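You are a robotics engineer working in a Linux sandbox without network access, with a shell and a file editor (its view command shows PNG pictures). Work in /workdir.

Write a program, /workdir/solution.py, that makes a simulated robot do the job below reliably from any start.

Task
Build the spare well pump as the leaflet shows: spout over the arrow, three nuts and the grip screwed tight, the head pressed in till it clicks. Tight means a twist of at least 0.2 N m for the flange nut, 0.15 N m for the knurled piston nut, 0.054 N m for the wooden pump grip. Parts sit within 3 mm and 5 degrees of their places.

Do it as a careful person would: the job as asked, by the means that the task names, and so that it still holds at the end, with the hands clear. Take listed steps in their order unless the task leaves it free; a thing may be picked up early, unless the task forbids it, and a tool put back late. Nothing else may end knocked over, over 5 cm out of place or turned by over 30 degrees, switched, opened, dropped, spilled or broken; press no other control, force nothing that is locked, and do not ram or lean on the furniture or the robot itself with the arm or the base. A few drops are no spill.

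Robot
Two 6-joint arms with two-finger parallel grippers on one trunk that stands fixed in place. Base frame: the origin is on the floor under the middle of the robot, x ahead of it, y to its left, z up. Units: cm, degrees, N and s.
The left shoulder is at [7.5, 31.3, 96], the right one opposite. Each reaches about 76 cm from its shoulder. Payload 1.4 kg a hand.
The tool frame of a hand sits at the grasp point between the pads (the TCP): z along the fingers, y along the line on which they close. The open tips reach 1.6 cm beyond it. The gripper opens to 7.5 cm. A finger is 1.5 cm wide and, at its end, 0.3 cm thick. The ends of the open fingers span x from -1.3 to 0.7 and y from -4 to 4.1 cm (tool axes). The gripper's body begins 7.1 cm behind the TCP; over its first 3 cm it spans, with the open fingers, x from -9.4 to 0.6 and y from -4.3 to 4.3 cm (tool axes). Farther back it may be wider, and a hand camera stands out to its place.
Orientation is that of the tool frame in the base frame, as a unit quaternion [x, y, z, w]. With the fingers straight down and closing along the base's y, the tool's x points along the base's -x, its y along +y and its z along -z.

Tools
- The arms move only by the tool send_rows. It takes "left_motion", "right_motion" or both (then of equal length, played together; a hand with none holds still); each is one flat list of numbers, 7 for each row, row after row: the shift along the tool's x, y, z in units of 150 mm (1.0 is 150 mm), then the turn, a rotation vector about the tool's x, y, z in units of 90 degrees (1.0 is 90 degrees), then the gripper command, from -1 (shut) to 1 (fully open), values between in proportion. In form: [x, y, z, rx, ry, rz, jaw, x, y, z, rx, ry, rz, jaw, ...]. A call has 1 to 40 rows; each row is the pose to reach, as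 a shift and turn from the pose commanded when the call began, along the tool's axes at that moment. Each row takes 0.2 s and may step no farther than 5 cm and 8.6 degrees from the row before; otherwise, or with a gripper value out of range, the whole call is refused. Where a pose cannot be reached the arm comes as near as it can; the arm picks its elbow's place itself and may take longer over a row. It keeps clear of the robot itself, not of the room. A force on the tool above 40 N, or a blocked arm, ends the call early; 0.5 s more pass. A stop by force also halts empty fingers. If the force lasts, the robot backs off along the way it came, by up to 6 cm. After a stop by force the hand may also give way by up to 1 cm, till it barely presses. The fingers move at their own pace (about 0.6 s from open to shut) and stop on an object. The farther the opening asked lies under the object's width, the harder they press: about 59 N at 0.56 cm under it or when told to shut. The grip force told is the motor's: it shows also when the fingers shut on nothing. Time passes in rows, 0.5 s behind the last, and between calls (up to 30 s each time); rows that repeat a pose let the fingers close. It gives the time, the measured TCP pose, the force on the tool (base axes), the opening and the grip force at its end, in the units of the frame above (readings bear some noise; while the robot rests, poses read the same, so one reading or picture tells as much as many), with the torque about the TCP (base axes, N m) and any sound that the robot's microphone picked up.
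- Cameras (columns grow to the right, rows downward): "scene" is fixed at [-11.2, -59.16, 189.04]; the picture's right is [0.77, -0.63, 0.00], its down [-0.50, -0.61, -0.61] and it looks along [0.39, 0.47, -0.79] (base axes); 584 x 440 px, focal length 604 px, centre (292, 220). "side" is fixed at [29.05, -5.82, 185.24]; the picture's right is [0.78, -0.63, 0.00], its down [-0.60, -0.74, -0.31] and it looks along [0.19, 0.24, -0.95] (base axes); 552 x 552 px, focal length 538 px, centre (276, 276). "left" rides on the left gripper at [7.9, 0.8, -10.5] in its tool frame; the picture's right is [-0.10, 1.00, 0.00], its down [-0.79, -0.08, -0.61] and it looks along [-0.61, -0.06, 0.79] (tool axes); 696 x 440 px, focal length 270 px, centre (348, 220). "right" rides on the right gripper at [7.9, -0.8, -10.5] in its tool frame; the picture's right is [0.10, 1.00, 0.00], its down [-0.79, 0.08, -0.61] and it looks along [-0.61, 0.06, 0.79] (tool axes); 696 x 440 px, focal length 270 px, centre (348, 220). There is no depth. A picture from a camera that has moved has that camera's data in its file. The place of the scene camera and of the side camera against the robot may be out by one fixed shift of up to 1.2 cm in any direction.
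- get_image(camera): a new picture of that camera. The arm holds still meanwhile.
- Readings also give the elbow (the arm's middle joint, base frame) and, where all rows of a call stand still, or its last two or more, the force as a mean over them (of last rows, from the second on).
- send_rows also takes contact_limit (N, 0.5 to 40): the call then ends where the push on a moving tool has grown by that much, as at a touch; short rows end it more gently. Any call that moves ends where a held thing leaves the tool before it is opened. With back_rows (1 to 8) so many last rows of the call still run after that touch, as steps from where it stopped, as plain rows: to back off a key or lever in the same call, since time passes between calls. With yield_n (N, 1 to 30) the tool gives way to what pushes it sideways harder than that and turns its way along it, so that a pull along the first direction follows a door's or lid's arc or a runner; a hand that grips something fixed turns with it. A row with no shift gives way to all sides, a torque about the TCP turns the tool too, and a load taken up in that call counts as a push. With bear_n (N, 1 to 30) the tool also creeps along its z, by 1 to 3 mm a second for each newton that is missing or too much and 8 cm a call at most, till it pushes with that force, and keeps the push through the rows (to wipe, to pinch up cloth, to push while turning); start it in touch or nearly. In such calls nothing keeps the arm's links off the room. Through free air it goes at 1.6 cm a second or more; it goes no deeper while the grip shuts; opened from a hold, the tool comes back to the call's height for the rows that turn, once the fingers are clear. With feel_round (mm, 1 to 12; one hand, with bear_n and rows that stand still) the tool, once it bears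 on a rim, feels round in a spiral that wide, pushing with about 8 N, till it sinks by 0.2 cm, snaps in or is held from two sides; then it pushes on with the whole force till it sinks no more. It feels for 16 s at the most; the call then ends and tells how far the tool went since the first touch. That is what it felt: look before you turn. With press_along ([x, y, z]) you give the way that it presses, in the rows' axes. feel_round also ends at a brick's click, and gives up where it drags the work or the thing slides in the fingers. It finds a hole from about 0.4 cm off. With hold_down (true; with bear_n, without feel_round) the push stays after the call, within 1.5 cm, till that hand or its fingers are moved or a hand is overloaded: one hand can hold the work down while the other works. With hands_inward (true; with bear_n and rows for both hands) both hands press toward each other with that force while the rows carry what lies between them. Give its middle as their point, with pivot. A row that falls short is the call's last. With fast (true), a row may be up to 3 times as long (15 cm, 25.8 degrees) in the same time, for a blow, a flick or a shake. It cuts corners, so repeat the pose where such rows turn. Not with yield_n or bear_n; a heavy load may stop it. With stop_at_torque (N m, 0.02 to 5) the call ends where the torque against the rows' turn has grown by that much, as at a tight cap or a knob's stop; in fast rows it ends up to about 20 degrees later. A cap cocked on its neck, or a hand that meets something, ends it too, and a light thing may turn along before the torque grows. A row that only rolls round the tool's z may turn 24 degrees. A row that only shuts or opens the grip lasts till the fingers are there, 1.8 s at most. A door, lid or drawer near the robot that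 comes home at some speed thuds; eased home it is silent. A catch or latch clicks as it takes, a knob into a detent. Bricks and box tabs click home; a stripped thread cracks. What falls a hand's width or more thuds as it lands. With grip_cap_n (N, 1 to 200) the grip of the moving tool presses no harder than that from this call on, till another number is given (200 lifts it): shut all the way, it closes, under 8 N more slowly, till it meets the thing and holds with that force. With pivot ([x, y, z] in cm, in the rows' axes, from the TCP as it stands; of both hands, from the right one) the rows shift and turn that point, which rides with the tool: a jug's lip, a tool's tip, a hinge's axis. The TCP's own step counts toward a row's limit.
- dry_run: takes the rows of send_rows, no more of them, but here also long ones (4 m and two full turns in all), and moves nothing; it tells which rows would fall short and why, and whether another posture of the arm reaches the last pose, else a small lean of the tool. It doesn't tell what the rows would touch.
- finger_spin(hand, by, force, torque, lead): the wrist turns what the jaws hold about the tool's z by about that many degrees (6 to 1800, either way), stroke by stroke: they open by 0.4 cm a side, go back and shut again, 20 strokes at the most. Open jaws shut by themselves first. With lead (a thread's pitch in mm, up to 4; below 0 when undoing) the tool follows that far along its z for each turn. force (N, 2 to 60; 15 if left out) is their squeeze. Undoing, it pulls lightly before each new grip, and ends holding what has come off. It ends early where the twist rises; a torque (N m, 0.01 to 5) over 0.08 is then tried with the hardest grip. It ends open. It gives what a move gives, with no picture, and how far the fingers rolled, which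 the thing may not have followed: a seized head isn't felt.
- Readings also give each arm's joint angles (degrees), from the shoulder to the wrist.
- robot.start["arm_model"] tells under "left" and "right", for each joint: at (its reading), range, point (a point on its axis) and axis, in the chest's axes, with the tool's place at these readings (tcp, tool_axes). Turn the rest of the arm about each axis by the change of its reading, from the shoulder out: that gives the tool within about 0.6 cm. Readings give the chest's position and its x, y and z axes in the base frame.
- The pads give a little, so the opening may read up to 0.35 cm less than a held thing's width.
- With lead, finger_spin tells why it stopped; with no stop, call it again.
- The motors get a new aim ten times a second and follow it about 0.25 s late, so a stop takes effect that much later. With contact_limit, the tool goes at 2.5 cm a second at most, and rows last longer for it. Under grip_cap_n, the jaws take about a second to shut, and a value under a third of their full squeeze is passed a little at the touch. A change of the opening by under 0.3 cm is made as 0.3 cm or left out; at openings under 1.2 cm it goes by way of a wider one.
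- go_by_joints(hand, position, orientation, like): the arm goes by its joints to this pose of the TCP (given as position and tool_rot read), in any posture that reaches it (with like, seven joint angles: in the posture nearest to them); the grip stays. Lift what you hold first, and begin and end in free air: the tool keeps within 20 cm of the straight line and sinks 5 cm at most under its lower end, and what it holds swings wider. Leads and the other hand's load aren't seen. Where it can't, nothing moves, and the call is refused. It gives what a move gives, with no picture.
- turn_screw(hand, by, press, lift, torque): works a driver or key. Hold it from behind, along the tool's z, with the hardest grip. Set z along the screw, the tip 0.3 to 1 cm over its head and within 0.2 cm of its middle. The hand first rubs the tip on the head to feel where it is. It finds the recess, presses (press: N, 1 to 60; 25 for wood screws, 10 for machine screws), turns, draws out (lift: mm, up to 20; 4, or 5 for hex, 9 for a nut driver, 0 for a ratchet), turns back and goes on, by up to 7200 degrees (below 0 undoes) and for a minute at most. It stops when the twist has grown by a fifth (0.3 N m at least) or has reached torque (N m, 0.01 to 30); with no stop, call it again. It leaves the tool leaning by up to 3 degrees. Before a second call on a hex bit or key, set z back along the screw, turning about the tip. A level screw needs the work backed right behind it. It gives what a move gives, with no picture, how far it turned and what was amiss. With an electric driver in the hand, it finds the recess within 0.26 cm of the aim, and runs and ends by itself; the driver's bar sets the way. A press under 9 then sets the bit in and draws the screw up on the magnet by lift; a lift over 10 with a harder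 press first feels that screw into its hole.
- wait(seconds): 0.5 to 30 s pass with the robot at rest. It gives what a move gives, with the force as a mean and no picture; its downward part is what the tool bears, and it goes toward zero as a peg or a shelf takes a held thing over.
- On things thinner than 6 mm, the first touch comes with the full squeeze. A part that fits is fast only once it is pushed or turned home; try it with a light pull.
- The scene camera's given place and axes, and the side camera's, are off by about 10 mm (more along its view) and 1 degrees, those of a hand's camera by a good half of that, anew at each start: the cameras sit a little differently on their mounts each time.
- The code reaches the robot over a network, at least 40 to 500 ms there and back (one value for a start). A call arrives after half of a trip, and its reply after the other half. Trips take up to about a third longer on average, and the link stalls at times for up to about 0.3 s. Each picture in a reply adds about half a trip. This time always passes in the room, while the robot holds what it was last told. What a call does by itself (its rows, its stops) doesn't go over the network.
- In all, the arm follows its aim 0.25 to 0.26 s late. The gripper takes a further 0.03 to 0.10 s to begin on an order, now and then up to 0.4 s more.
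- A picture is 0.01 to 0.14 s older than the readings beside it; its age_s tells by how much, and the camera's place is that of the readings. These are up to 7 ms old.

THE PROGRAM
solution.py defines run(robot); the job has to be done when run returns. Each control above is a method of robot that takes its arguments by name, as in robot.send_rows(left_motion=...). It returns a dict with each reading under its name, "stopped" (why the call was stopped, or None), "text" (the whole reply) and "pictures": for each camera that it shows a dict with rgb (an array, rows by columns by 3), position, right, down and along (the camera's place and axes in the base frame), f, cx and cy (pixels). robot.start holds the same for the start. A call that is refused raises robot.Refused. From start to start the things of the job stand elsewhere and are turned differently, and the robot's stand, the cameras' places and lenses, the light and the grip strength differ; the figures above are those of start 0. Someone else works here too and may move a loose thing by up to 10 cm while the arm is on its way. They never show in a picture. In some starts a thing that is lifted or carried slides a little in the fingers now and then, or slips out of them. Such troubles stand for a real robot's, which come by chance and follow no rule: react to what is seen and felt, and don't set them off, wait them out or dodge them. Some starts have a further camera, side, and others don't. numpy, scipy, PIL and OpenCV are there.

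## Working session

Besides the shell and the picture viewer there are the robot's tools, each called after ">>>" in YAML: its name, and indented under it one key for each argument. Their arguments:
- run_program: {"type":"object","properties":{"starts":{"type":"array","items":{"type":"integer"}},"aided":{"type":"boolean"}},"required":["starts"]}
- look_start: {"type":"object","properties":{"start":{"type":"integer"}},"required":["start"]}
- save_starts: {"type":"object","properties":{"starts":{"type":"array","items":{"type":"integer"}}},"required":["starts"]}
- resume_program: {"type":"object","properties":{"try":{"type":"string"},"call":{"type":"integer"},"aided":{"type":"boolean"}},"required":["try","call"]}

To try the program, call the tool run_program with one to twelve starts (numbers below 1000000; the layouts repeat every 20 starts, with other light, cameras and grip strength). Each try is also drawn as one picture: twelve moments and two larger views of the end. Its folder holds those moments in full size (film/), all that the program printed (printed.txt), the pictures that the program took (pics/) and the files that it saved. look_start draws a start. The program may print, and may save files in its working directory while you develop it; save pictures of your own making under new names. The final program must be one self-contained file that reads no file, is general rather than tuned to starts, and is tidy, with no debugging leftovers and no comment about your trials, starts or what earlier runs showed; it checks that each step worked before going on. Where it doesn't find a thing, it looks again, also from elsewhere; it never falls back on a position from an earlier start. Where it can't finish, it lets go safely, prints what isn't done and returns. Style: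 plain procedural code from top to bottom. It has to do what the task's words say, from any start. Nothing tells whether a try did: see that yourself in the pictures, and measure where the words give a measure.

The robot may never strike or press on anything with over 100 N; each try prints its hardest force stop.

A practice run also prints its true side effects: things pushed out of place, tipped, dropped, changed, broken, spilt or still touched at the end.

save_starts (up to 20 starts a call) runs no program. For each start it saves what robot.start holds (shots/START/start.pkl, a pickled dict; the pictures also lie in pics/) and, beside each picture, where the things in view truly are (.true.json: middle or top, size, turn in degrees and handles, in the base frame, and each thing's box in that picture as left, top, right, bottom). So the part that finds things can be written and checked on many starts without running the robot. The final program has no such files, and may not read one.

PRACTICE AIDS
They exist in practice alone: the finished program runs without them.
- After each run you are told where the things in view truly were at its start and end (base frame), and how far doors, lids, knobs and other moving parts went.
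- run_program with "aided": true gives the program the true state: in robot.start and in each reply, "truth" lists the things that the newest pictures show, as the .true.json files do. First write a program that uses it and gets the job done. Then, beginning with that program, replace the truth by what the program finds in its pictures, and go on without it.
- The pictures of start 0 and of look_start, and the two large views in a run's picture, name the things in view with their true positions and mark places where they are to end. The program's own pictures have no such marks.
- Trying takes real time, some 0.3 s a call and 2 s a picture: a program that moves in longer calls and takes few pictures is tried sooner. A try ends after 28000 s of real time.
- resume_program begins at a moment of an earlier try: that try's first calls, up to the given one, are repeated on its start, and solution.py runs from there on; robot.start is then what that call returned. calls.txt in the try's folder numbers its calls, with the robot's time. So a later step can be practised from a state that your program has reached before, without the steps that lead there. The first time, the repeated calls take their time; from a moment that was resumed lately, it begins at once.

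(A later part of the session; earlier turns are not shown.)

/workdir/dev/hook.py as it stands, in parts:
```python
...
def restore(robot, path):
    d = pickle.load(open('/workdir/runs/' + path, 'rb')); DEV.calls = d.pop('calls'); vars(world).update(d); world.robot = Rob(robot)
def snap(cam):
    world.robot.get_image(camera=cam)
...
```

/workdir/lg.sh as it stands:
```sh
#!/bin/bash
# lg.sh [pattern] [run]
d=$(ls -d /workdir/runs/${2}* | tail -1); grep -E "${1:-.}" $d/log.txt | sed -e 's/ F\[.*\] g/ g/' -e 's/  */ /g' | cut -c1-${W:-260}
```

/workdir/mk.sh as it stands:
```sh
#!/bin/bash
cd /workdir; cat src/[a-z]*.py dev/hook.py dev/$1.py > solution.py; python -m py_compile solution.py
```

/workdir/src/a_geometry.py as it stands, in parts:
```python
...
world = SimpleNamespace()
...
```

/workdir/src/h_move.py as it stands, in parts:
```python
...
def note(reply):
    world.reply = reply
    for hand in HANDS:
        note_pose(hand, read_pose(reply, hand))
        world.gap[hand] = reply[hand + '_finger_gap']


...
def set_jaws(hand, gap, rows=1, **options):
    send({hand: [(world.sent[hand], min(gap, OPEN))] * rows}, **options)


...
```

>>> run_program:
  starts: [1]

```text
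start 1: the program crashed; ended at 42 s after 27 calls; force stops 0; side effects: spare pump gasket is still touched; picture: runs/017_start1/film.png
truly, at the start (base frame, cm): pump foot middle [53.6, 2.0, 76.4], turned -90.0 degrees; rubber gasket middle [37.0, 31.0, 74.1], turned -90.0 degrees; brass poppet middle [46.6, 19.7, 74.8], turned -60.0 degrees; pump barrel middle [50.4, 31.0, 79.4], turned -90.0 degrees; pump piston middle [43.6, -35.5, 81.4], turned 82.0 degrees; leather seal middle [61.3, -24.3, 73.9], turned -168.0 degrees; flange nut middle [43.6, 12.4, 74.0], turned -70.0 degrees; flange nut middle [36.2, 2.9, 74.0], turned 74.0 degrees; knurled piston nut middle [41.3, -11.0, 74.5], turned 5.0 degrees; pump head middle [51.0, -32.0, 74.6], turned -90.0 degrees; wooden pump grip middle [38.0, -30.0, 75.1], turned -90.0 degrees; pump board middle [47.0, 2.0, 73.2], turned -90.0 degrees
truly, at the end (base frame, cm): pump foot middle [53.6, 2.0, 76.4], turned -90.0 degrees; rubber gasket middle [37.0, 31.0, 74.1], turned -90.0 degrees; brass poppet middle [46.6, 19.7, 74.8], turned -60.0 degrees; pump barrel middle [50.4, 31.0, 79.4], turned -90.0 degrees; pump piston middle [43.6, -35.5, 81.4], turned 82.0 degrees; leather seal middle [61.3, -24.3, 73.9], turned -168.0 degrees; flange nut middle [43.6, 12.4, 74.0], turned -70.0 degrees; flange nut middle [36.2, 2.9, 74.0], turned 74.0 degrees; knurled piston nut middle [41.3, -11.0, 74.5], turned 5.0 degrees; pump head middle [51.0, -32.0, 74.6], turned -90.0 degrees; wooden pump grip middle [38.0, -30.0, 75.1], turned -90.0 degrees; pump board middle [47.0, 2.0, 73.2], turned -90.0 degrees; pump leaflet middle [73.8, 4.5, 85.3], turned -89.0 degrees
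== survey call 20 t 26 real 41
Traceback (most recent call last):
  File "solution.py", line 1343, in run
    put_in('gasket', (35, 25, 45), (-90,), 0.07); rel('gasket'); checkpoint('gasket')
    ~~~~~~^^^^^^^^^^^^^^^^^^^^^^^^^^^^^^^^^^^^^^
  File "solution.py", line 1254, in put_in
    hand, heading = fetch(name, HANDS, pitches, headings)
                    ~~~~~^^^^^^^^^^^^^^^^^^^^^^^^^^^^^^^^
  File "solution.py", line 1240, in fetch
    pick(hand, name, hold)
    ~~~~^^^^^^^^^^^^^^^^^^
  File "solution.py", line 1161, in pick
    raise Trouble(f'the {name} is not between the fingers')
<run_path>.Trouble: the gasket is not between the fingers
```

```bash
cd /workdir; ./lg.sh "look.*\| .|==" | sed 's/\] boar.*|/]/' | tail -n 62
```

```text
== survey call 20 t 26 real 41
```

```bash
cd /workdir; ./lg.sh . | tail -n 7; python dev/mont.py - 22 24 -s 0.55
```

```text
#21 t36 l n13 (38.40 28.48 78.59 h89.8 p35.2 r-0.1) lag[ 0.07 -0.06 0.1 ] [ 0.3 0. -0.1] g7.5/0.0 
#22 look l dT[ 0.03 -0.4 -0.11 0.15 0.27 -0.41] boar:506/100 gask:869/94 barr:962/96 popp:195/100 left:264/100 |
#23 t38 l n2 (38.54 29.86 76.57 h89.7 p34.7 r-0.0) lag[ 0.13 -0.14 0.12] [-0.2 0. -0.1] g7.5/0.1 
#24 look l dT[ 0. 0.04 -0.03 0.01 -0.01 0.29] boar:503/98 gask:867/98 barr:654/97 left:264/100 |
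#25 t39 l n1 (38.54 30.80 75.37 h90.0 p34.6 r0.0) lag[ 0.13 -0.06 0.14] [-0.3 0.1 0.2] g7.5/0.1 
#26 t40 l n1 (38.41 30.82 75.19 h89.9 p34.9 r-0.2) lag[ 0.06 -0.06 0.01] [-0.1 -0.1 0.1] g7.5/0.2 
#27 t42 l n3 (38.38 30.87 75.22 h89.6 p34.8 r-0.2) lag[ 0.03 -0.01 0.03] [-0.2 -0.1 -0.1] g5.53/0.1 
```

View /workdir/v/a.png

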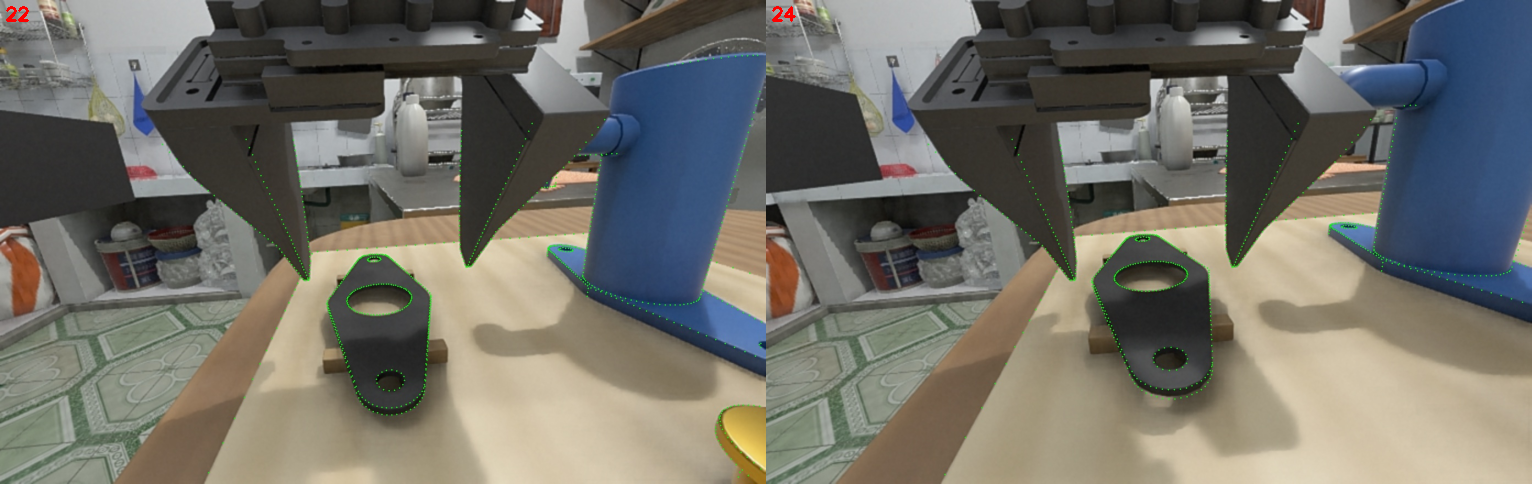

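```bash
cd /workdir; grep -E "^#2[5-9]" runs/016_start1/log.txt | sed 's/ F\[.*\] g/ g/'| cut -c1-150; cat > dev/x2.py <<'E'
def run(robot):
    restore(robot,'017_start1/ck_survey.pkl'); note(robot.start); world.sent=dict(world.read); world.jaw['left']=5.56
    snap('left')
    for g in (5.56,5.2,4.8): set_jaws('left',g,3); snap('left')
E
./mk.sh x2
```

```text
#25 t39 l n1 (38.05 30.89 75.36 h90.2 p34.8 r-0.2) lag[ 0.13 -0.05  0.13] [-0.1 -0.1  0.1] g7.5/0.1   
#26 t40 l n1 (38.00 30.89 75.26 h90.2 p34.8 r-0.2) lag[ 0.13 -0.07  0.08] [-0.1 -0.1  0.1] g7.5/0.0   
#27 t42 l n3 (37.98 30.90 75.18 h90.0 p34.7 r-0.3) lag[ 0.11 -0.06 -0.  ] [-0.1 -0.2 -0.1] g5.58/13.3   
#28 t43 l n2 (37.98 30.91 78.14 h89.9 p34.9 r-0.2) lag[ 0.04 -0.01  0.01] [ 0.2  0.1 -0.1] g5.56/2.4   
#29 look l dT[ 0.04  0.17 -0.03 -0.    0.18 -0.08] boar:394/100 gask:886/93 barr:1122/91 left:239/100 | gasket d[-0.18 -0.22  0.04] off[-16.29  28.74 
```

>>> resume_program:
  try: "017_start1"
  call: 27

```text
start 1: the program ran to its end; ended at 46 s after 7 calls; force stops 0; side effects: spare pump gasket is still touched; picture: runs/018_start1/film.png
truly, at the start (base frame, cm): pump foot middle [53.6, 2.0, 76.4], turned -90.0 degrees; rubber gasket middle [37.0, 31.0, 74.1], turned -90.0 degrees; brass poppet middle [46.6, 19.7, 74.8], turned -60.0 degrees; pump barrel middle [50.4, 31.0, 79.4], turned -90.0 degrees; pump piston middle [43.6, -35.5, 81.4], turned 82.0 degrees; leather seal middle [61.3, -24.3, 73.9], turned -168.0 degrees; flange nut middle [43.6, 12.4, 74.0], turned -70.0 degrees; flange nut middle [36.2, 2.9, 74.0], turned 74.0 degrees; knurled piston nut middle [41.3, -11.0, 74.5], turned 5.0 degrees; pump head middle [51.0, -32.0, 74.6], turned -90.0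 degrees; wooden pump grip middle [38.0, -30.0, 75.1], turned -90.0 degrees; pump board middle [47.0, 2.0, 73.2], turned -90.0 degrees
truly, at the end (base frame, cm): pump foot middle [53.6, 2.0, 76.4], turned -90.0 degrees; rubber gasket middle [37.0, 31.0, 74.1], turned -90.0 degrees; brass poppet middle [46.6, 19.7, 74.8], turned -60.0 degrees; pump barrel middle [50.4, 31.0, 79.4], turned -90.0 degrees; pump piston middle [43.6, -35.5, 81.4], turned 82.0 degrees; leather seal middle [61.3, -24.3, 73.9], turned -168.0 degrees; flange nut middle [43.6, 12.4, 74.0], turned -70.0 degrees; flange nut middle [36.2, 2.9, 74.0], turned 74.0 degrees; knurled piston nut middle [41.3, -11.0, 74.5], turned 5.0 degrees; pump head middle [51.0, -32.0, 74.6], turned -90.0 degrees; wooden pump grip middle [38.0, -30.0, 75.1], turned -90.0 degrees; pump board middle [47.0, 2.0, 73.2], turned -90.0 degrees; pump leaflet middle [73.8, 4.5, 85.3], turned -89.0 degrees
```

```bash
cd /workdir; ./lg.sh . | tail -n 7; cat runs/018*/calls.txt | tail -8;  python dev/mont.py - p28 p30 p32 p34 -c 400 330 1000 750 -s 0.7 -n 4
```

```text
#22 t42 l n3 (38.01 30.96 75.15 h89.6 p35.0 r0.0) lag[ 0. 0. -0.01] [-0. -0. 0.] g5.56/2.2 stopped in row 1 (left hand): the held thing left the tool; the commanded pose is now the measured one ['stopped in row 1 (left hand): the held thing left the tool; the 
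#24 t44 l n3 (38.01 30.96 75.13 h89.6 p35.0 r0.0) lag[ 0. 0. -0.02] [-0. -0. 0.] g5.23/4.0 
#26 t46 l n3 (38.00 30.97 75.13 h89.5 p35.2 r0.1) lag[ 0. 0.01 -0.01] [ 0.2 0. -0.1] g4.88/7.6 
27 41.7 s send_rows
28 41.8 s get_image
29 42.5 s send_rows
30 42.6 s get_image
31 44.0 s send_rows
32 44.2 s get_image
33 45.6 s send_rows
34 45.7 s get_image
```

View /workdir/v/a.png

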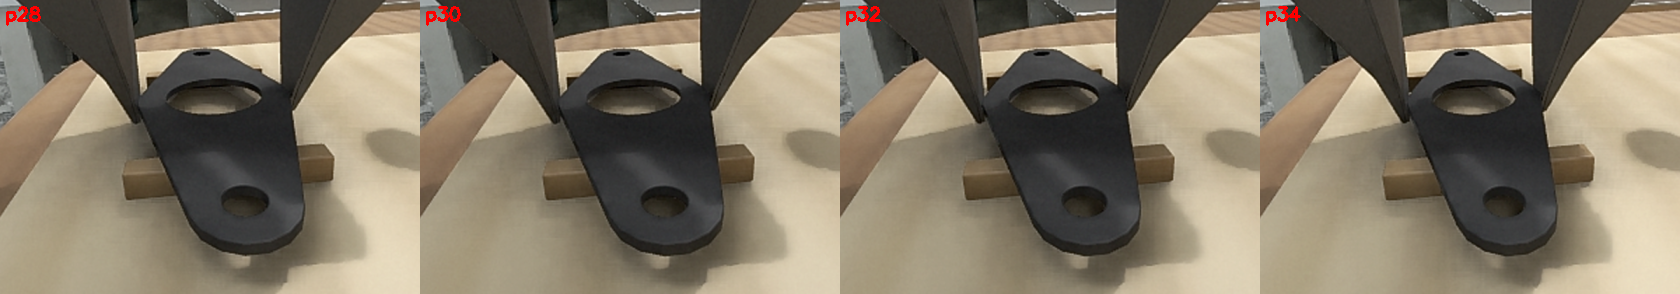

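```bash
cd /workdir && wc -l src/*.py dev/*.py && cat src/a_geometry.py src/b_shapes.py src/c_arm.py
```

```text
   181 src/a_geometry.py
    73 src/b_shapes.py
    66 src/c_arm.py
   121 src/d_estimate.py
   172 src/e_vision.py
   194 src/f_find.py
    92 src/g_plan.py
   169 src/h_move.py
   199 src/i_handle.py
    41 dev/armerr.py
    23 dev/armerr2.py
    31 dev/boot.py
    44 dev/colours.py
    42 dev/dims.py
    25 dev/e1.py
    24 dev/e2.py
    46 dev/e3.py
    36 dev/e4.py
    29 dev/e5.py
     9 dev/e6.py
    13 dev/e7.py
    18 dev/fitcol.py
    56 dev/fitdims.py
    53 dev/fitfinger.py
   110 dev/geo.py
    71 dev/hook.py
    27 dev/kin.py
    31 dev/lay.py
    69 dev/lib0.py
    24 dev/mont.py
    28 dev/off.py
    78 dev/sfm.py
    28 dev/t_find.py
    13 dev/t_lens.py
    26 dev/t_stroke.py
    10 dev/t_w.py
    16 dev/x1.py
     4 dev/x2.py
  2292 total
"""Builds the spare well pump with two arms and their hand cameras.

Lengths are in cm and angles in degrees; poses are 4 x 4 matrices in the base frame.
One Kalman filter holds the errors of both arms and the poses of all parts, and every
picture corrects it by fitting the edges of the parts' shapes.
"""
from types import SimpleNamespace

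import cv2
import numpy as np
from scipy.spatial.transform import Rotation

X, Y, Z = np.eye(3)
TABLE_TOP, BOARD_TOP = 72.0, 73.2
HANDS = ('left', 'right')
SIDE = {'left': 1.0, 'right': -1.0}
OTHER = {'left': 'right', 'right': 'left'}
world = SimpleNamespace()


class Trouble(Exception):
    """A step did not work."""


# ---------------------------------------------------------------- geometry

def unit(v):
    v = np.asarray(v, float)
    return v / np.maximum(norm(v)[..., None], 1e-12)


def norm(v):
    return np.linalg.norm(v, axis=-1)


def wrap(angle):
    return (angle + 180) % 360 - 180


def bearing(v):
    return np.degrees(np.arctan2(v[..., 1], v[..., 0]))


def between(a, b):
    return np.degrees(np.arccos(np.clip(unit(a) @ unit(b), -1, 1)))


def shift(x=0.0, y=0.0, z=0.0):
    T = np.eye(4)
    T[:3, 3] = x, y, z
    return T


def turn(axis, degrees, about=(0.0, 0.0, 0.0)):
    T = np.eye(4)
    T[:3, :3] = cv2.Rodrigues(np.radians(degrees) * np.asarray(axis, float))[0]
    T[:3, 3] = about - T[:3, :3] @ about
    return T


def pose(step):
    """The pose for a shift and a rotation vector."""
    return shift(*step[:3]) @ turn(step[3:], 1.0)


def step_of(T):
    return np.r_[T[:3, 3], Rotation.from_matrix(T[:3, :3]).as_rotvec(degrees=True)]


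def inverse(T):
    return np.linalg.inv(T)


def apply(T, points):
    return np.asarray(points, float) @ T[:3, :3].T + T[:3, 3]


def glide(start, end, step=3.0, angle=7.0):
    """Evenly spaced poses on the straight way from start to end."""
    whole = step_of(inverse(start) @ end)
    count = int(np.ceil(max(norm(whole[:3]) / step, norm(whole[3:]) / angle, 1)))
    return [start @ pose(whole * i / count) for i in range(1, count + 1)]


def twists(T):
    """Maps a small step in the frame T to a twist about the base frame's origin."""
    A = np.zeros((6, 6))
    A[:3, :3] = T[:3, :3]
    A[3:, 3:] = np.radians(T[:3, :3])
    A[:3, 3:] = np.cross(T[:3, 3], A[3:, 3:].T).T
    return A


def circle(radius, z, x=0.0, y=0.0, corners=36):
    a = np.arange(corners) * 2 * np.pi / corners
    return np.c_[x + radius * np.cos(a), y + radius * np.sin(a), np.full(corners, float(z))]


def level(points, z):
    return np.c_[np.array(points, float), np.full(len(points), float(z))]


def rectangle(x0, x1, y0, y1):
    return [(x1, y0), (x1, y1), (x0, y1), (x0, y0)]


def loft(low, high, colour, frame=np.eye(4), rims=(True, True)):
    """A convex solid between two outlines, with the edges that a camera can see on it."""
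    low, high = apply(frame, low), apply(frame, high)
    after = np.roll(np.arange(len(low)), -1)
    sides = unit(np.cross(low[after] + high[after] - low - high, high + high[after] - low - low[after]))
    up = np.tile(frame[:3, 2], (len(low), 1))
    corners = np.vstack([low, high])
    normals = np.vstack([sides, -up[:1], up[:1]])
    edges = [(low[after], high[after], sides, sides[after], (sides * sides[after]).sum(1) < 0.9)]
    edges += [(rim, rim[after], sides, face, np.ones(len(rim), bool))
              for rim, face, seen in ((low, -up, rims[0]), (high, up, rims[1])) if seen]
    return SimpleNamespace(normals=normals, offsets=(normals @ corners.T).max(1), corners=corners, colour=colour,
                           middle=corners.mean(0), radius=norm(corners - corners.mean(0)).max(),
                           edges=[np.concatenate(column) for column in zip(*edges)])


def tube(radius, z0, z1, colour, x=0.0, y=0.0, **more):
    return loft(circle(radius, z0, x, y), circle(radius, z1, x, y), colour, **more)


def slab(outline, z0, z1, colour, **more):
    return loft(level(outline, z0), level(outline, z1), colour, **more)


def mark(outline, facing=1.0):
    """The rim of a hole or of a painted sign on a level face."""
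    face = np.tile(Z * facing, (len(outline), 1))
    return SimpleNamespace(normals=None, colour=-1,
                           edges=[outline, np.roll(outline, -1, 0), face, face, np.ones(len(outline), bool)])


def shape(pieces, spacing):
    """Joins solids and marks, and sets points along all their edges."""
    columns = []
    for piece in pieces:
        a, b, face1, face2, sharp = piece.edges
        count = np.ceil(norm(b - a) / spacing - 0.013).astype(int).clip(1)
        i = np.repeat(np.arange(len(a)), count)
        t = (np.arange(len(i)) - np.repeat(np.cumsum(count) - count, count) + 0.5) / count[i]
        columns.append((a[i] + (b - a)[i] * t[:, None], (b - a)[i] / count[i, None], face1[i], face2[i], sharp[i],
                        np.full(len(i), piece.colour)))
    at, along, face1, face2, sharp, colour = map(np.concatenate, zip(*columns))
    return SimpleNamespace(at=at, along=along, face1=face1, face2=face2, sharp=sharp, colour=colour,
                           solids=[piece for piece in pieces if piece.normals is not None])


def hidden(eye, points, bodies):
    """Tells for each point whether one of the (shape, pose) bodies lies between it and the eye."""
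    result = np.zeros(len(points), bool)
    for body, T in bodies:
        back = inverse(T)
        start = apply(back, eye)
        ways = apply(back, points) - start
        rays = unit(ways)
        for solid in body.solids:
            middle = solid.middle - start
            near = np.nonzero(~result & (middle @ middle - (rays @ middle) ** 2 < solid.radius ** 2))[0]
            if len(near):
                slope = ways[near] @ solid.normals.T
                t = (solid.offsets - 0.03 - solid.normals @ start) / np.where(np.abs(slope) < 1e-9, 1e-9, slope)
                result[near] = np.where(slope < 0, t, 0).max(1) < np.where(slope >= 0, t, 1).min(1).clip(max=1)
    return result


def distance(points, bodies, limit=3.0):
    """How far each point is from the nearest body, up to a limit; below zero inside of one."""
    result = np.full(len(points), limit)
    for body, T in bodies:
        for solid in body.solids:
            away = points - apply(T, solid.middle)
            near = np.nonzero(np.einsum('ij,ij->i', away, away) < (solid.radius + limit) ** 2)[0]
            if len(near):
                local = (points[near] - T[:3, 3]) @ T[:3, :3]
                result[near] = np.minimum(result[near], (local @ solid.normals.T - solid.offsets).max(1))
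    return result

# ---------------------------------------------------------------- the shapes of the parts and of the hand

WOOD, DARK, BLUE, BRASS, LEATHER, HANDLE, TABLE, STEEL = range(8)
STUD_Y, STUD_TOP, FLANGE_TOP, BARREL_HEIGHT, ROD_TOP = 6.6, 6.4, 3.5, 12.45, 16.5
ALONG_X, ALONG_Y = turn(Y, 90), turn(X, -90)
OPEN = 7.5


def flange_outline():
    a = np.linspace(-1.32, 1.32, 11)
    end = np.c_[-1.28 * np.sin(a), STUD_Y + 1.28 * np.cos(a)]
    return np.vstack([(3.08, 0), end, (-3.08, 0), -end])


def gasket_shape(squash):
    """The rubber gasket, narrowed to some share of its width as it is between the fingers."""
    scale = (squash, 1, 1)
    holes = [circle(1.9, 0.3)] + [circle(0.54, 0.3, y=y, corners=16) for y in (STUD_Y, -STUD_Y)]
    return shape([slab(flange_outline() * scale[:2], 0, 0.3, DARK)] + [mark(hole * scale) for hole in holes], 0.3)


SHAPES = {
    'board': shape([slab(rectangle(-15.9, 15.9, -41.9, 41.9), -1.2, 0, WOOD, rims=(False, True))], 1.0),
    'foot': shape([slab(rectangle(-6.12, 6.12, -9.95, 9.95), 0, 1.42, DARK),
                   slab(flange_outline(), 1.42, FLANGE_TOP, DARK),
                   tube(0.36, FLANGE_TOP, STUD_TOP - 0.05, STEEL, y=STUD_Y),
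                   tube(0.36, FLANGE_TOP, STUD_TOP - 0.05, STEEL, y=-STUD_Y),
                   tube(0.92, -7.5, -2.5, DARK, x=-2.5, frame=ALONG_X, rims=(True, False)),
                   mark(circle(1.05, FLANGE_TOP)), mark(level([(3.43, 1.28), (3.43, -1.28), (5.5, 0)], 1.42))], 0.3),
    'gasket': gasket_shape(1.0),
    'barrel': shape([slab(flange_outline(), 0, 0.74, BLUE), tube(2.78, 0.74, BARREL_HEIGHT, BLUE),
                     tube(0.92, 2.3, 6.2, BLUE, x=-9.55, frame=ALONG_X, rims=(False, False)),
                     tube(0.92, 7.18, 9.4, BLUE, x=7.13, rims=(True, False)),
                     mark(circle(2.22, BARREL_HEIGHT)), mark(circle(0.51, 0.74, y=STUD_Y, corners=16)),
                     mark(circle(0.51, 0.74, y=-STUD_Y, corners=16))], 0.3),
    'poppet': shape([tube(0.87, 0, 1.54, BRASS, rims=(True, False)), tube(1.52, 1.54, 1.94, BRASS),
                     tube(0.63, 1.94, 3.23, BRASS)], 0.2),
    'nut': shape([tube(0.79, 0, 0.5, DARK, rims=(True, False)), tube(1.31, 0.5, 1.57, DARK),
                  mark(circle(0.4, 1.57, corners=16))], 0.2),
    'piston': shape([tube(2.03, 0, 1.39, BRASS), tube(0.39, 1.39, ROD_TOP - 0.05, STEEL)], 0.3),
    'seal': shape([tube(2.12, 0, 1.35, LEATHER)], 0.2),
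    'knurl': shape([tube(1.19, 0, 2.58, BRASS), mark(circle(0.39, 2.58, corners=16)),
                    mark(circle(0.39, 0, corners=16), -1)], 0.2),
    'head': shape([tube(2.1, 0, 0.78, BLUE, rims=(True, False)), tube(2.88, 0.78, 1.5, BLUE),
                   tube(1.03, 1.5, 2.73, BRASS), mark(circle(0.43, 2.73, corners=16))], 0.2),
    'grip': shape([tube(0.86, 0, 1.8, STEEL, rims=(True, False)),
                   tube(1.08, -4.43, 4.43, HANDLE, y=-2.77, frame=ALONG_Y)], 0.2),
}
SHAPES['nut1'] = SHAPES['nut2'] = SHAPES['nut']
PARTS = ('foot', 'gasket', 'barrel', 'poppet', 'nut1', 'nut2', 'piston', 'seal', 'knurl', 'head', 'grip')

# Cuts through a finger: z, x of its back and of its front, y of its inner and of its outer face.
FINGER_CUTS = ((-6.1, -7.5, 0.92, 0.15, 2.3), (-4.66, -5.57, 0.91, 0.15, 2.0), (-2.98, -3.92, 0.92, 0.06, 1.29),
               (-1.32, -2.76, 0.89, 0.02, 0.61), (1.24, -0.56, 0.87, -0.04, 0.16), (1.6, -0.26, 0.69, 0.0, 0.16))


def finger_shape(side, cuts):
    outlines = [level(rectangle(back, front, *sorted((side * inner, side * outer))), z)
                for z, back, front, inner, outer in cuts]
    return shape([loft(low, high, DARK, rims=(False, high is outlines[-1]))
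                  for low, high in zip(outlines, outlines[1:])], 0.25)


FINGERS = {side: finger_shape(side, FINGER_CUTS) for side in (1, -1)}
CARRIAGE = shape([slab(rectangle(-9.4, 0.9, -3.6, 3.6), -10, -5.9, DARK)], 5.0)


def hand_bodies(T, gap):
    """The two fingers and their carriages."""
    return [(body, T @ shift(y=side * (gap / 2 + out))) for side in (1, -1)
            for body, out in ((FINGERS[side], 0), (CARRIAGE, -0.6))]


# ---------------------------------------------------------------- the arm

LINKS = (((0, 0, 0), 2, 0), ((2, 0, 0), 1, 0), ((0, 0, 26.4), 1, -90), ((24.5, 0, 6), 1, -90),
         ((0, 0, -7.4), 0, 0), ((0, 0, 0), 2, 0))
WRIST = np.array([-4.4, 0, -16.63])
WRIST_TO_TOOL = shift(*WRIST) @ turn(Y, 180)
MASSES = (0.0, 1.4, 1.0, 0.45, 0.4, 0.8)
LENS = {hand: shift(7.9, 0.8 * s, -10.5) @ turn(Z, 90 + 5.61 * s) @ turn(X, -37.75) for hand, s in SIDE.items()}


def shoulder(hand):
    return np.array([6.0, 30 * SIDE[hand], 96.0])


def chain(hand, angles):
    """The tool's pose, each joint's twist per degree, and the torque that gravity puts on each joint."""
    T, points, axes = shift(*shoulder(hand)), [], []
    for (offset, axis, zero), angle in zip(LINKS, angles):
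        T = T @ shift(*offset) @ turn(np.eye(3)[axis], angle + zero)
        points.append(T[:3, 3])
        axes.append(T[:3, axis])
    T, points, axes = T @ WRIST_TO_TOOL, np.array(points), np.array(axes)
    centres = np.vstack([(points[:5] + points[1:]) / 2, apply(T, (-4, 0, -9))])
    moments = np.cross(centres[None] - points[:, None], -0.0981 * Z) * np.triu(np.ones((6, 1)) * MASSES)[..., None]
    return T, np.radians(np.c_[np.cross(points, axes), axes].T), (moments.sum(1) * axes).sum(1)


def joints(hand, T):
    """Joint angles for one tool pose or many, and by how many degrees they stay inside their ranges."""
    R = T[..., :3, :3]
    wrist = T[..., :3, 3] + R @ WRIST - shoulder(hand)
    base = np.arctan2(wrist[..., 1], wrist[..., 0])
    c, s = np.cos(base)[..., None], np.sin(base)[..., None]
    out, across, up = c * R[..., 0, :] + s * R[..., 1, :], c * R[..., 1, :] - s * R[..., 0, :], R[..., 2, :]
    tilt = np.arctan2(out[..., 2], up[..., 2]) % (2 * np.pi)
    swing = np.arcsin(across[..., 2].clip(-1, 1))
    c, s = -np.cos(tilt), -np.sin(tilt)
    roll = np.arctan2(-np.cos(swing) * across[..., 0] - np.sin(swing) * (s * out[..., 0] + c * up[..., 0]),
                      s * up[..., 0] - c * out[..., 0])
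    r = np.hypot(wrist[..., 0], wrist[..., 1]) - 2 - 7.4 * np.sin(tilt)
    h = wrist[..., 2] - 7.4 * np.cos(tilt)
    span = np.hypot(r, h)
    bend = np.arccos(((span ** 2 - 26.4 ** 2 - 25.224 ** 2) / (2 * 26.4 * 25.224)).clip(-1, 1))
    lift = np.arctan2(r, h) - np.arctan2(25.224 * np.sin(bend), 26.4 + 25.224 * np.cos(bend))
    elbow = bend + np.radians(13.76)
    q = np.degrees(np.stack([base, lift, elbow, tilt - lift - elbow, swing, roll], -1))
    room = np.min(np.array([110, 88, 160, 88, 88, 118]) - np.abs(q), -1)
    return q, np.minimum(room, 5 * (51.3 - span))


def forearm(hand, T):
    """For many tool poses, points along the forearm and the wrist."""
    base, lift, elbow, wrist = np.radians(joints(hand, T)[0].T[:4])
    out = np.c_[np.cos(base), np.sin(base), 0 * base]
    bend = shoulder(hand) + out * (2 + 26.4 * np.sin(lift))[:, None] + Z * 26.4 * np.cos(lift)[:, None]
    centre = T[:, :3, 3] + T[:, :3, :3] @ WRIST
    tilt = (lift + elbow + wrist)[:, None]
    joint = centre - 7.4 * (out * np.sin(tilt) + Z * np.cos(tilt))
    return np.stack([joint + share * (bend - joint) for share in (0, 0.25, 0.5, 0.75, 1)], 1)


def aim(point, heading, pitch):
    """A tool pose with level jaws; its fingers lean from straight down by pitch, toward heading."""
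    return shift(*point) @ turn(Z, heading) @ turn(Y, 180 - pitch)
```

```bash
cd /workdir && cat src/d_estimate.py src/e_vision.py
```

```text
# ---------------------------------------------------------------- the filter

FRAMES = ('left lens', 'right lens', 'board') + PARTS
# An arm's unknowns: joint offsets, play that changes as it moves, bending per N m, and the shift of its base.
ARM_GUESS = np.r_[np.zeros(12), 0, 0.04, 0.08, 0.25, 0.3, 0, np.zeros(3)]
PLAY = np.array([0.04, 0.04, 0.06, 0.12, 0.12, 0.2])
ARM_DOUBT = np.r_[0.5, 0.5, 0.5, 3, 3, 3, PLAY, 0.001, 0.03, 0.04, 0.15, 0.15, 0.15, 1, 1, 1]
SLOTS = {hand: slice(21 * i, 21 * i + 21) for i, hand in enumerate(HANDS)}
SLOTS.update({name: slice(42 + 6 * i, 48 + 6 * i) for i, name in enumerate(FRAMES)})
UNKNOWNS = 42 + 6 * len(FRAMES)


def start_filter(start):
    world.doubt = np.diag(np.r_[ARM_DOUBT, ARM_DOUBT, np.ones(UNKNOWNS - 42)] ** 2)
    world.errors = {hand: ARM_GUESS.copy() for hand in HANDS}
    world.frames, world.read, world.gap, world.wood, world.covered = {}, {}, {}, {}, set()
    world.scores = {}
    for hand in HANDS:
        world.read[hand], world.gap[hand] = read_pose(start, hand), start[hand + '_finger_gap']
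        set_frame(hand + ' lens', hand, LENS[hand], (0.45, 0.45, 0.9, 0.5, 0.5, 0.5))


def read_pose(reply, hand):
    T = shift(*reply[hand + '_position'])
    T[:3, :3] = Rotation.from_quat(reply[hand + '_tool_rot']).as_matrix()
    return T


def note_pose(hand, read):
    """Takes in a hand's new reading; the farther it went, the less is known of the play in its joints."""
    moved = step_of(inverse(world.read[hand]) @ read)
    keep = np.exp(-(norm(moved[:3]) + norm(moved[3:]) / 3) / 25)
    play = np.arange(6, 12) + SLOTS[hand].start
    world.errors[hand][6:12] *= keep
    world.doubt[play] *= keep
    world.doubt[:, play] *= keep
    world.doubt[play, play] += (1 - keep ** 2) * PLAY ** 2
    world.read[hand] = read


def true_tool(hand, read, errors):
    q = joints(hand, read)[0]
    ideal, _, torque = chain(hand, q)
    T, axes, _ = chain(hand, q + errors[:6] + errors[6:12] + errors[12:18] * torque)
    return shift(*errors[18:]) @ T @ inverse(ideal) @ read, np.c_[axes, axes, axes * torque, np.eye(6, 3)]


def reading_for(hand, T):
    """The pose that the arm has to read so that its tool truly is at T."""
    errors = world.errors[hand]
    T = shift(*-errors[18:]) @ T
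    q = joints(hand, T)[0]
    ideal, _, torque = chain(hand, q)
    return chain(hand, q - errors[:6] - errors[6:12] - errors[12:18] * torque)[0] @ inverse(ideal) @ T


def locate(name, change=np.zeros(UNKNOWNS), known=None):
    """A frame's pose after a change of the unknowns, and its twist per unit of each unknown."""
    known = {} if known is None else known
    if name not in known:
        if name is None:
            T, J = np.eye(4), np.zeros((6, UNKNOWNS))
        elif name in HANDS:
            J = np.zeros((6, UNKNOWNS))
            T, J[:, SLOTS[name]] = true_tool(name, world.read[name], world.errors[name] + change[SLOTS[name]])
        else:
            T, J = locate(world.frames[name].parent, change, known)
            T, J = T @ world.frames[name].T @ pose(change[SLOTS[name]]), J.copy()
            J[:, SLOTS[name]] = twists(T)
        known[name] = T, J
    return known[name]


def where(name):
    return locate(name)[0]


def set_frame(name, parent, T, doubt):
    world.frames[name] = SimpleNamespace(parent=parent, T=T)
    world.doubt[SLOTS[name]] = 0
    world.doubt[:, SLOTS[name]] = 0
    loosen(name, doubt)


def loosen(name, doubt, axes=None):
    """Allows that a thing has moved a little along and about its own axes, or the given ones."""
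    spread = np.diag(doubt) if axes is None else np.linalg.solve(twists(where(name)), twists(axes)) * doubt
    world.doubt[SLOTS[name], SLOTS[name]] += spread @ spread.T


def attach(name, parent):
    """Lets a thing ride with another parent from now on."""
    (T, J), (P, K) = locate(name), locate(parent)
    F = np.eye(UNKNOWNS)
    F[SLOTS[name]] = np.linalg.solve(twists(T), J - K)
    world.doubt = F @ world.doubt @ F.T
    world.frames[name] = SimpleNamespace(parent=parent, T=inverse(P) @ T)


def commit(change, information):
    world.doubt = np.linalg.solve(np.eye(UNKNOWNS) + world.doubt @ information, world.doubt)
    world.doubt = (world.doubt + world.doubt.T) / 2
    for hand in HANDS:
        world.errors[hand] += change[SLOTS[hand]]
    for name, frame in world.frames.items():
        frame.T = frame.T @ pose(change[SLOTS[name]])


def learn(rows, misses, doubts):
    """Takes in measurements other than pictures: rows of a Jacobian, each with its miss and its doubt."""
    rows = np.array(rows) / np.array(doubts)[:, None]
    information = rows.T @ rows
    pull = rows.T @ (np.array(misses) / doubts)
    commit(np.linalg.solve(np.eye(UNKNOWNS) + world.doubt @ information, world.doubt @ pull), information)


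def point_rows(name, point, other):
    """How a point that rides with one frame moves against another frame, per unit of each unknown."""
    return np.c_[np.eye(3), np.cross(point, np.eye(3)).T * -1] @ (locate(name)[1] - locate(other)[1])


# ---------------------------------------------------------------- fitting shapes to pictures

def new_view(hand, picture):
    rgb = cv2.GaussianBlur(np.asarray(picture['rgb'], np.float32) / 255, (0, 0), 0.6)
    return SimpleNamespace(hand=hand, rgb=rgb, tone=np.sqrt(rgb), f=picture['f'], T=where(hand + ' lens'),
                           centre=np.array([picture['cx'], picture['cy']]) - 0.5, colours=None,
                           read=dict(world.read), gap=dict(world.gap), hands=both_hands({}), tool=where(hand))


def project(view, points):
    seen = (np.asarray(points, float) - view.T[:3, 3]) @ view.T[:3, :3]
    return seen[..., :2] / np.maximum(seen[..., 2:], 0.5) * view.f + view.centre, seen[..., 2]


def in_picture(view, points):
    pixels, depth = project(view, points)
    return (depth > 2) & (pixels > 3).all(-1) & (pixels < 2 * view.centre - 3).all(-1)


def sample(image, pixels):
    columns = np.rint(pixels[..., 0]).astype(int).clip(0, image.shape[1] - 1)
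    return np.rint(pixels[..., 1]).astype(int).clip(0, image.shape[0] - 1), columns


def trace(view, body, T, index):
    """Edge points of a shape in the picture, with their outward normals."""
    points = apply(T, body.at[index])
    pixels, depth = project(view, points)
    along = project(view, points + body.along[index] @ T[:3, :3].T)[0] - pixels
    normals = unit(np.c_[-along[:, 1], along[:, 0]])
    outward = project(view, points + 0.01 * (body.face1 + body.face2)[index] @ T[:3, :3].T)[0] - pixels
    normals *= np.where((normals * outward).sum(1) < 0, -1, 1)[:, None]
    slope = np.c_[normals, -(normals * (pixels - view.centre)).sum(1) / view.f] @ view.T[:3, :3].T
    slope *= (view.f / depth)[:, None]
    return SimpleNamespace(points=points, pixels=pixels, depth=depth, normals=normals, length=norm(along),
                           rows=np.c_[slope, np.cross(points, slope)], colour=body.colour[index])


def facing_edges(view, body, T):
    """The edge points that face the camera, and which of them lie on a solid's outline."""
    toward = apply(inverse(T), view.T[:3, 3]) - body.at
    first, second = (toward * body.face1).sum(1) > 0, (toward * body.face2).sum(1) > 0
    index = np.nonzero((first != second) | (first & body.sharp))[0]
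    index = index[in_picture(view, apply(T, body.at[index]))]
    return index, (first != second)[index]


def visible_edges(view, targets, bodies):
    """For each (shape, pose) target, those of its edge points that nothing hides or crowds."""
    found = [facing_edges(view, body, T) for body, T in targets]
    edges = [trace(view, body, T, index) for (body, T), (index, _) in zip(targets, found)]
    points = np.vstack([e.points for e in edges])
    aside = np.vstack([unit(e.rows[:, :3]) * (1.5 * e.depth / view.f)[:, None] for e in edges])
    eye = view.T[:3, 3]
    blocked = hidden(eye, points, bodies)
    for side in (1, -1):
        free = np.nonzero(~blocked)[0]
        blocked[free] = hidden(eye, points[free] + side * aside[free] + 0.8 * unit(eye - points[free]), bodies)
    blocked = np.split(blocked, np.cumsum([len(index) for index, _ in found])[:-1])
    return [(index[~b], outline[~b]) for (index, outline), b in zip(found, blocked)]


def find_edges(view, edge, outline, spread):
    """How far outward the likeliest edge lies from each point, in pixels, and how clear it is."""
    reach = int(2.2 * spread + 5)
    steps = np.arange(-reach, reach + 1.0)
    line = edge.pixels[:, None] + steps[:, None] * edge.normals[:, None]
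    aside = 1.2 * edge.normals[:, None, ::-1] * (-1, 1)
    tones = sum(cv2.remap(view.tone, (line + k * aside).astype(np.float32), None, cv2.INTER_LINEAR,
                          borderMode=cv2.BORDER_REPLICATE) for k in (-1, 0, 1)) / 3
    rise = norm(tones[:, 2:] - tones[:, :-2])
    before, here, after = rise[:, 1:-3], rise[:, 2:-2], rise[:, 3:-1]
    clear = (here / 0.08).clip(0, 1) ** 2 * ((here >= after) & (here > before))
    if view.colours is not None:
        rows, columns = sample(view.tone, line)
        own = view.colours[rows, columns, edge.colour[:, None]]
        beyond = np.where(edge.colour[:, None] == WOOD, view.colours[rows, columns, TABLE], 1 - own)
        fits = np.maximum(own[:, :-6], own[:, 1:-5]) * np.maximum(beyond[:, 6:], beyond[:, 5:-1])
        floor = 0.3 if spread < 2.5 else 0.03
        clear = clear * np.where((outline & (edge.colour != STEEL))[:, None], floor + (1 - floor) * fits, floor)
    best = (np.sqrt(here * clear) * np.exp(-0.5 * (steps[3:-3] / (1.5 * spread)) ** 2)).argmax(1)
    i = np.arange(len(best))
    a, b, c = before[i, best], here[i, best], after[i, best]
    return steps[3:-3][best] + (0.5 * (a - c) / np.minimum(a - 2 * b + c, -1e-6)).clip(-0.5, 0.5), clear[i, best]


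def scene_bodies(known, change=np.zeros(UNKNOWNS)):
    bodies = [(SHAPES[name], locate(name, change, known)[0]) for name in world.frames if name in SHAPES]
    return bodies + both_hands(known, change)


def both_hands(known, change=np.zeros(UNKNOWNS)):
    return [body for hand in HANDS for body in hand_bodies(locate(hand, change, known)[0], world.gap[hand])]


def fit(view, names):
    """Fits the named things and the camera's own fingers to a picture, without changing the filter yet."""
    targets = [(name, SHAPES[name], np.eye(4)) for name in names]
    targets += [(view.hand, FINGERS[side], shift(y=side * world.gap[view.hand] / 2)) for side in (1, -1)]
    change, spreads, report = np.zeros(UNKNOWNS), {}, {}
    for attempt in range(30):
        known = {}
        view.T, lens_rows = locate(view.hand + ' lens', change, known)
        placed = [(body, locate(name, change, known)[0] @ offset) for name, body, offset in targets]
        if attempt % 3 == 0:
            visible = visible_edges(view, placed, scene_bodies(known, change))
        information, pull = np.zeros((UNKNOWNS, UNKNOWNS)), np.zeros(UNKNOWNS)
        for i, ((name, _, _), (body, T), (index, outline)) in enumerate(zip(targets, placed, visible)):
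            if name in HANDS:
                index = index[outline & (body.at[index, 2] > -4.6)]
                outline = np.ones(len(index), bool)
            if len(index) < 8:
                continue
            edge, J = trace(view, body, T, index), known[name][1] - lens_rows
            if i not in spreads:
                spreads[i] = min(40, 1.5 * np.sqrt(np.mean((edge.rows @ J @ world.doubt @ J.T * edge.rows).sum(1))) + 1.5)
            misses, clear = find_edges(view, edge, outline, spreads[i])
            share = np.minimum(edge.length / 6, 1)
            weights = clear * share * min(1, 40 / share.sum()) / (1 + (misses / (0.8 * spreads[i])) ** 2) ** 2
            weights /= 0.3 ** 2 + (0.015 * view.f / edge.depth) ** 2 + (0.15 * (spreads[i] - 1)) ** 2
            rows = edge.rows * weights[:, None]
            information += J.T @ (rows.T @ edge.rows) @ J
            pull += J.T @ (rows.T @ misses)
            report[name] = judge(view, edge, outline, misses, clear)
        update = np.linalg.solve(np.eye(UNKNOWNS) + world.doubt @ information, world.doubt @ (pull + information @ change))
        if attempt >= 4 and attempt % 3 == 1 and max(spreads.values(), default=1) <= 1:
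            return update, information, report
        change, spreads = update, {i: max(1, 0.72 * spread) for i, spread in spreads.items()}
    return change, information, report


def judge(view, edge, outline, misses, clear):
    """How many pixels of a thing's edges are in view, the share of them that is met, and of the right colour."""
    met = (np.abs(misses) < 1 + 0.04 * view.f / edge.depth) & (clear > 0.1)
    painted = outline & (edge.colour != STEEL)
    tint = 1.0
    if view.colours is not None and painted.any():
        inside = sample(view.tone, edge.pixels[painted] - 2 * edge.normals[painted])
        tint = np.average(view.colours[inside + (edge.colour[painted],)], weights=edge.length[painted])
    return SimpleNamespace(size=edge.length.sum(), met=np.average(met, weights=edge.length), tint=tint)


def poor(verdict):
    return verdict.size > 20 and verdict.met + min(verdict.tint, 0.45) < 0.95


def digest(view):
    """Corrects the filter by a picture, leaving out what isn't where it should be; tells how each thing fits."""
    names = [name for name in world.frames if name in SHAPES and name not in world.covered]
    change, information, report = fit(view, names)
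    misfits = {name: report[name] for name in names if name in report and poor(report[name])}
    if misfits:
        change, information, report = fit(view, [name for name in names if name not in misfits])
    commit(change, information)
    view.T, view.hands = where(view.hand + ' lens'), both_hands({})
    return {**report, **misfits}


def digest_again(views):
    """Goes through earlier pictures once more, for things that have been found in them since."""
    now, reports = (dict(world.read), world.gap), []
    for view in views:
        for hand in HANDS:
            note_pose(hand, view.read[hand])
        world.gap = view.gap
        reports.append(digest(view))
    for hand in HANDS:
        note_pose(hand, now[0][hand])
    world.gap = now[1]
    return reports
```

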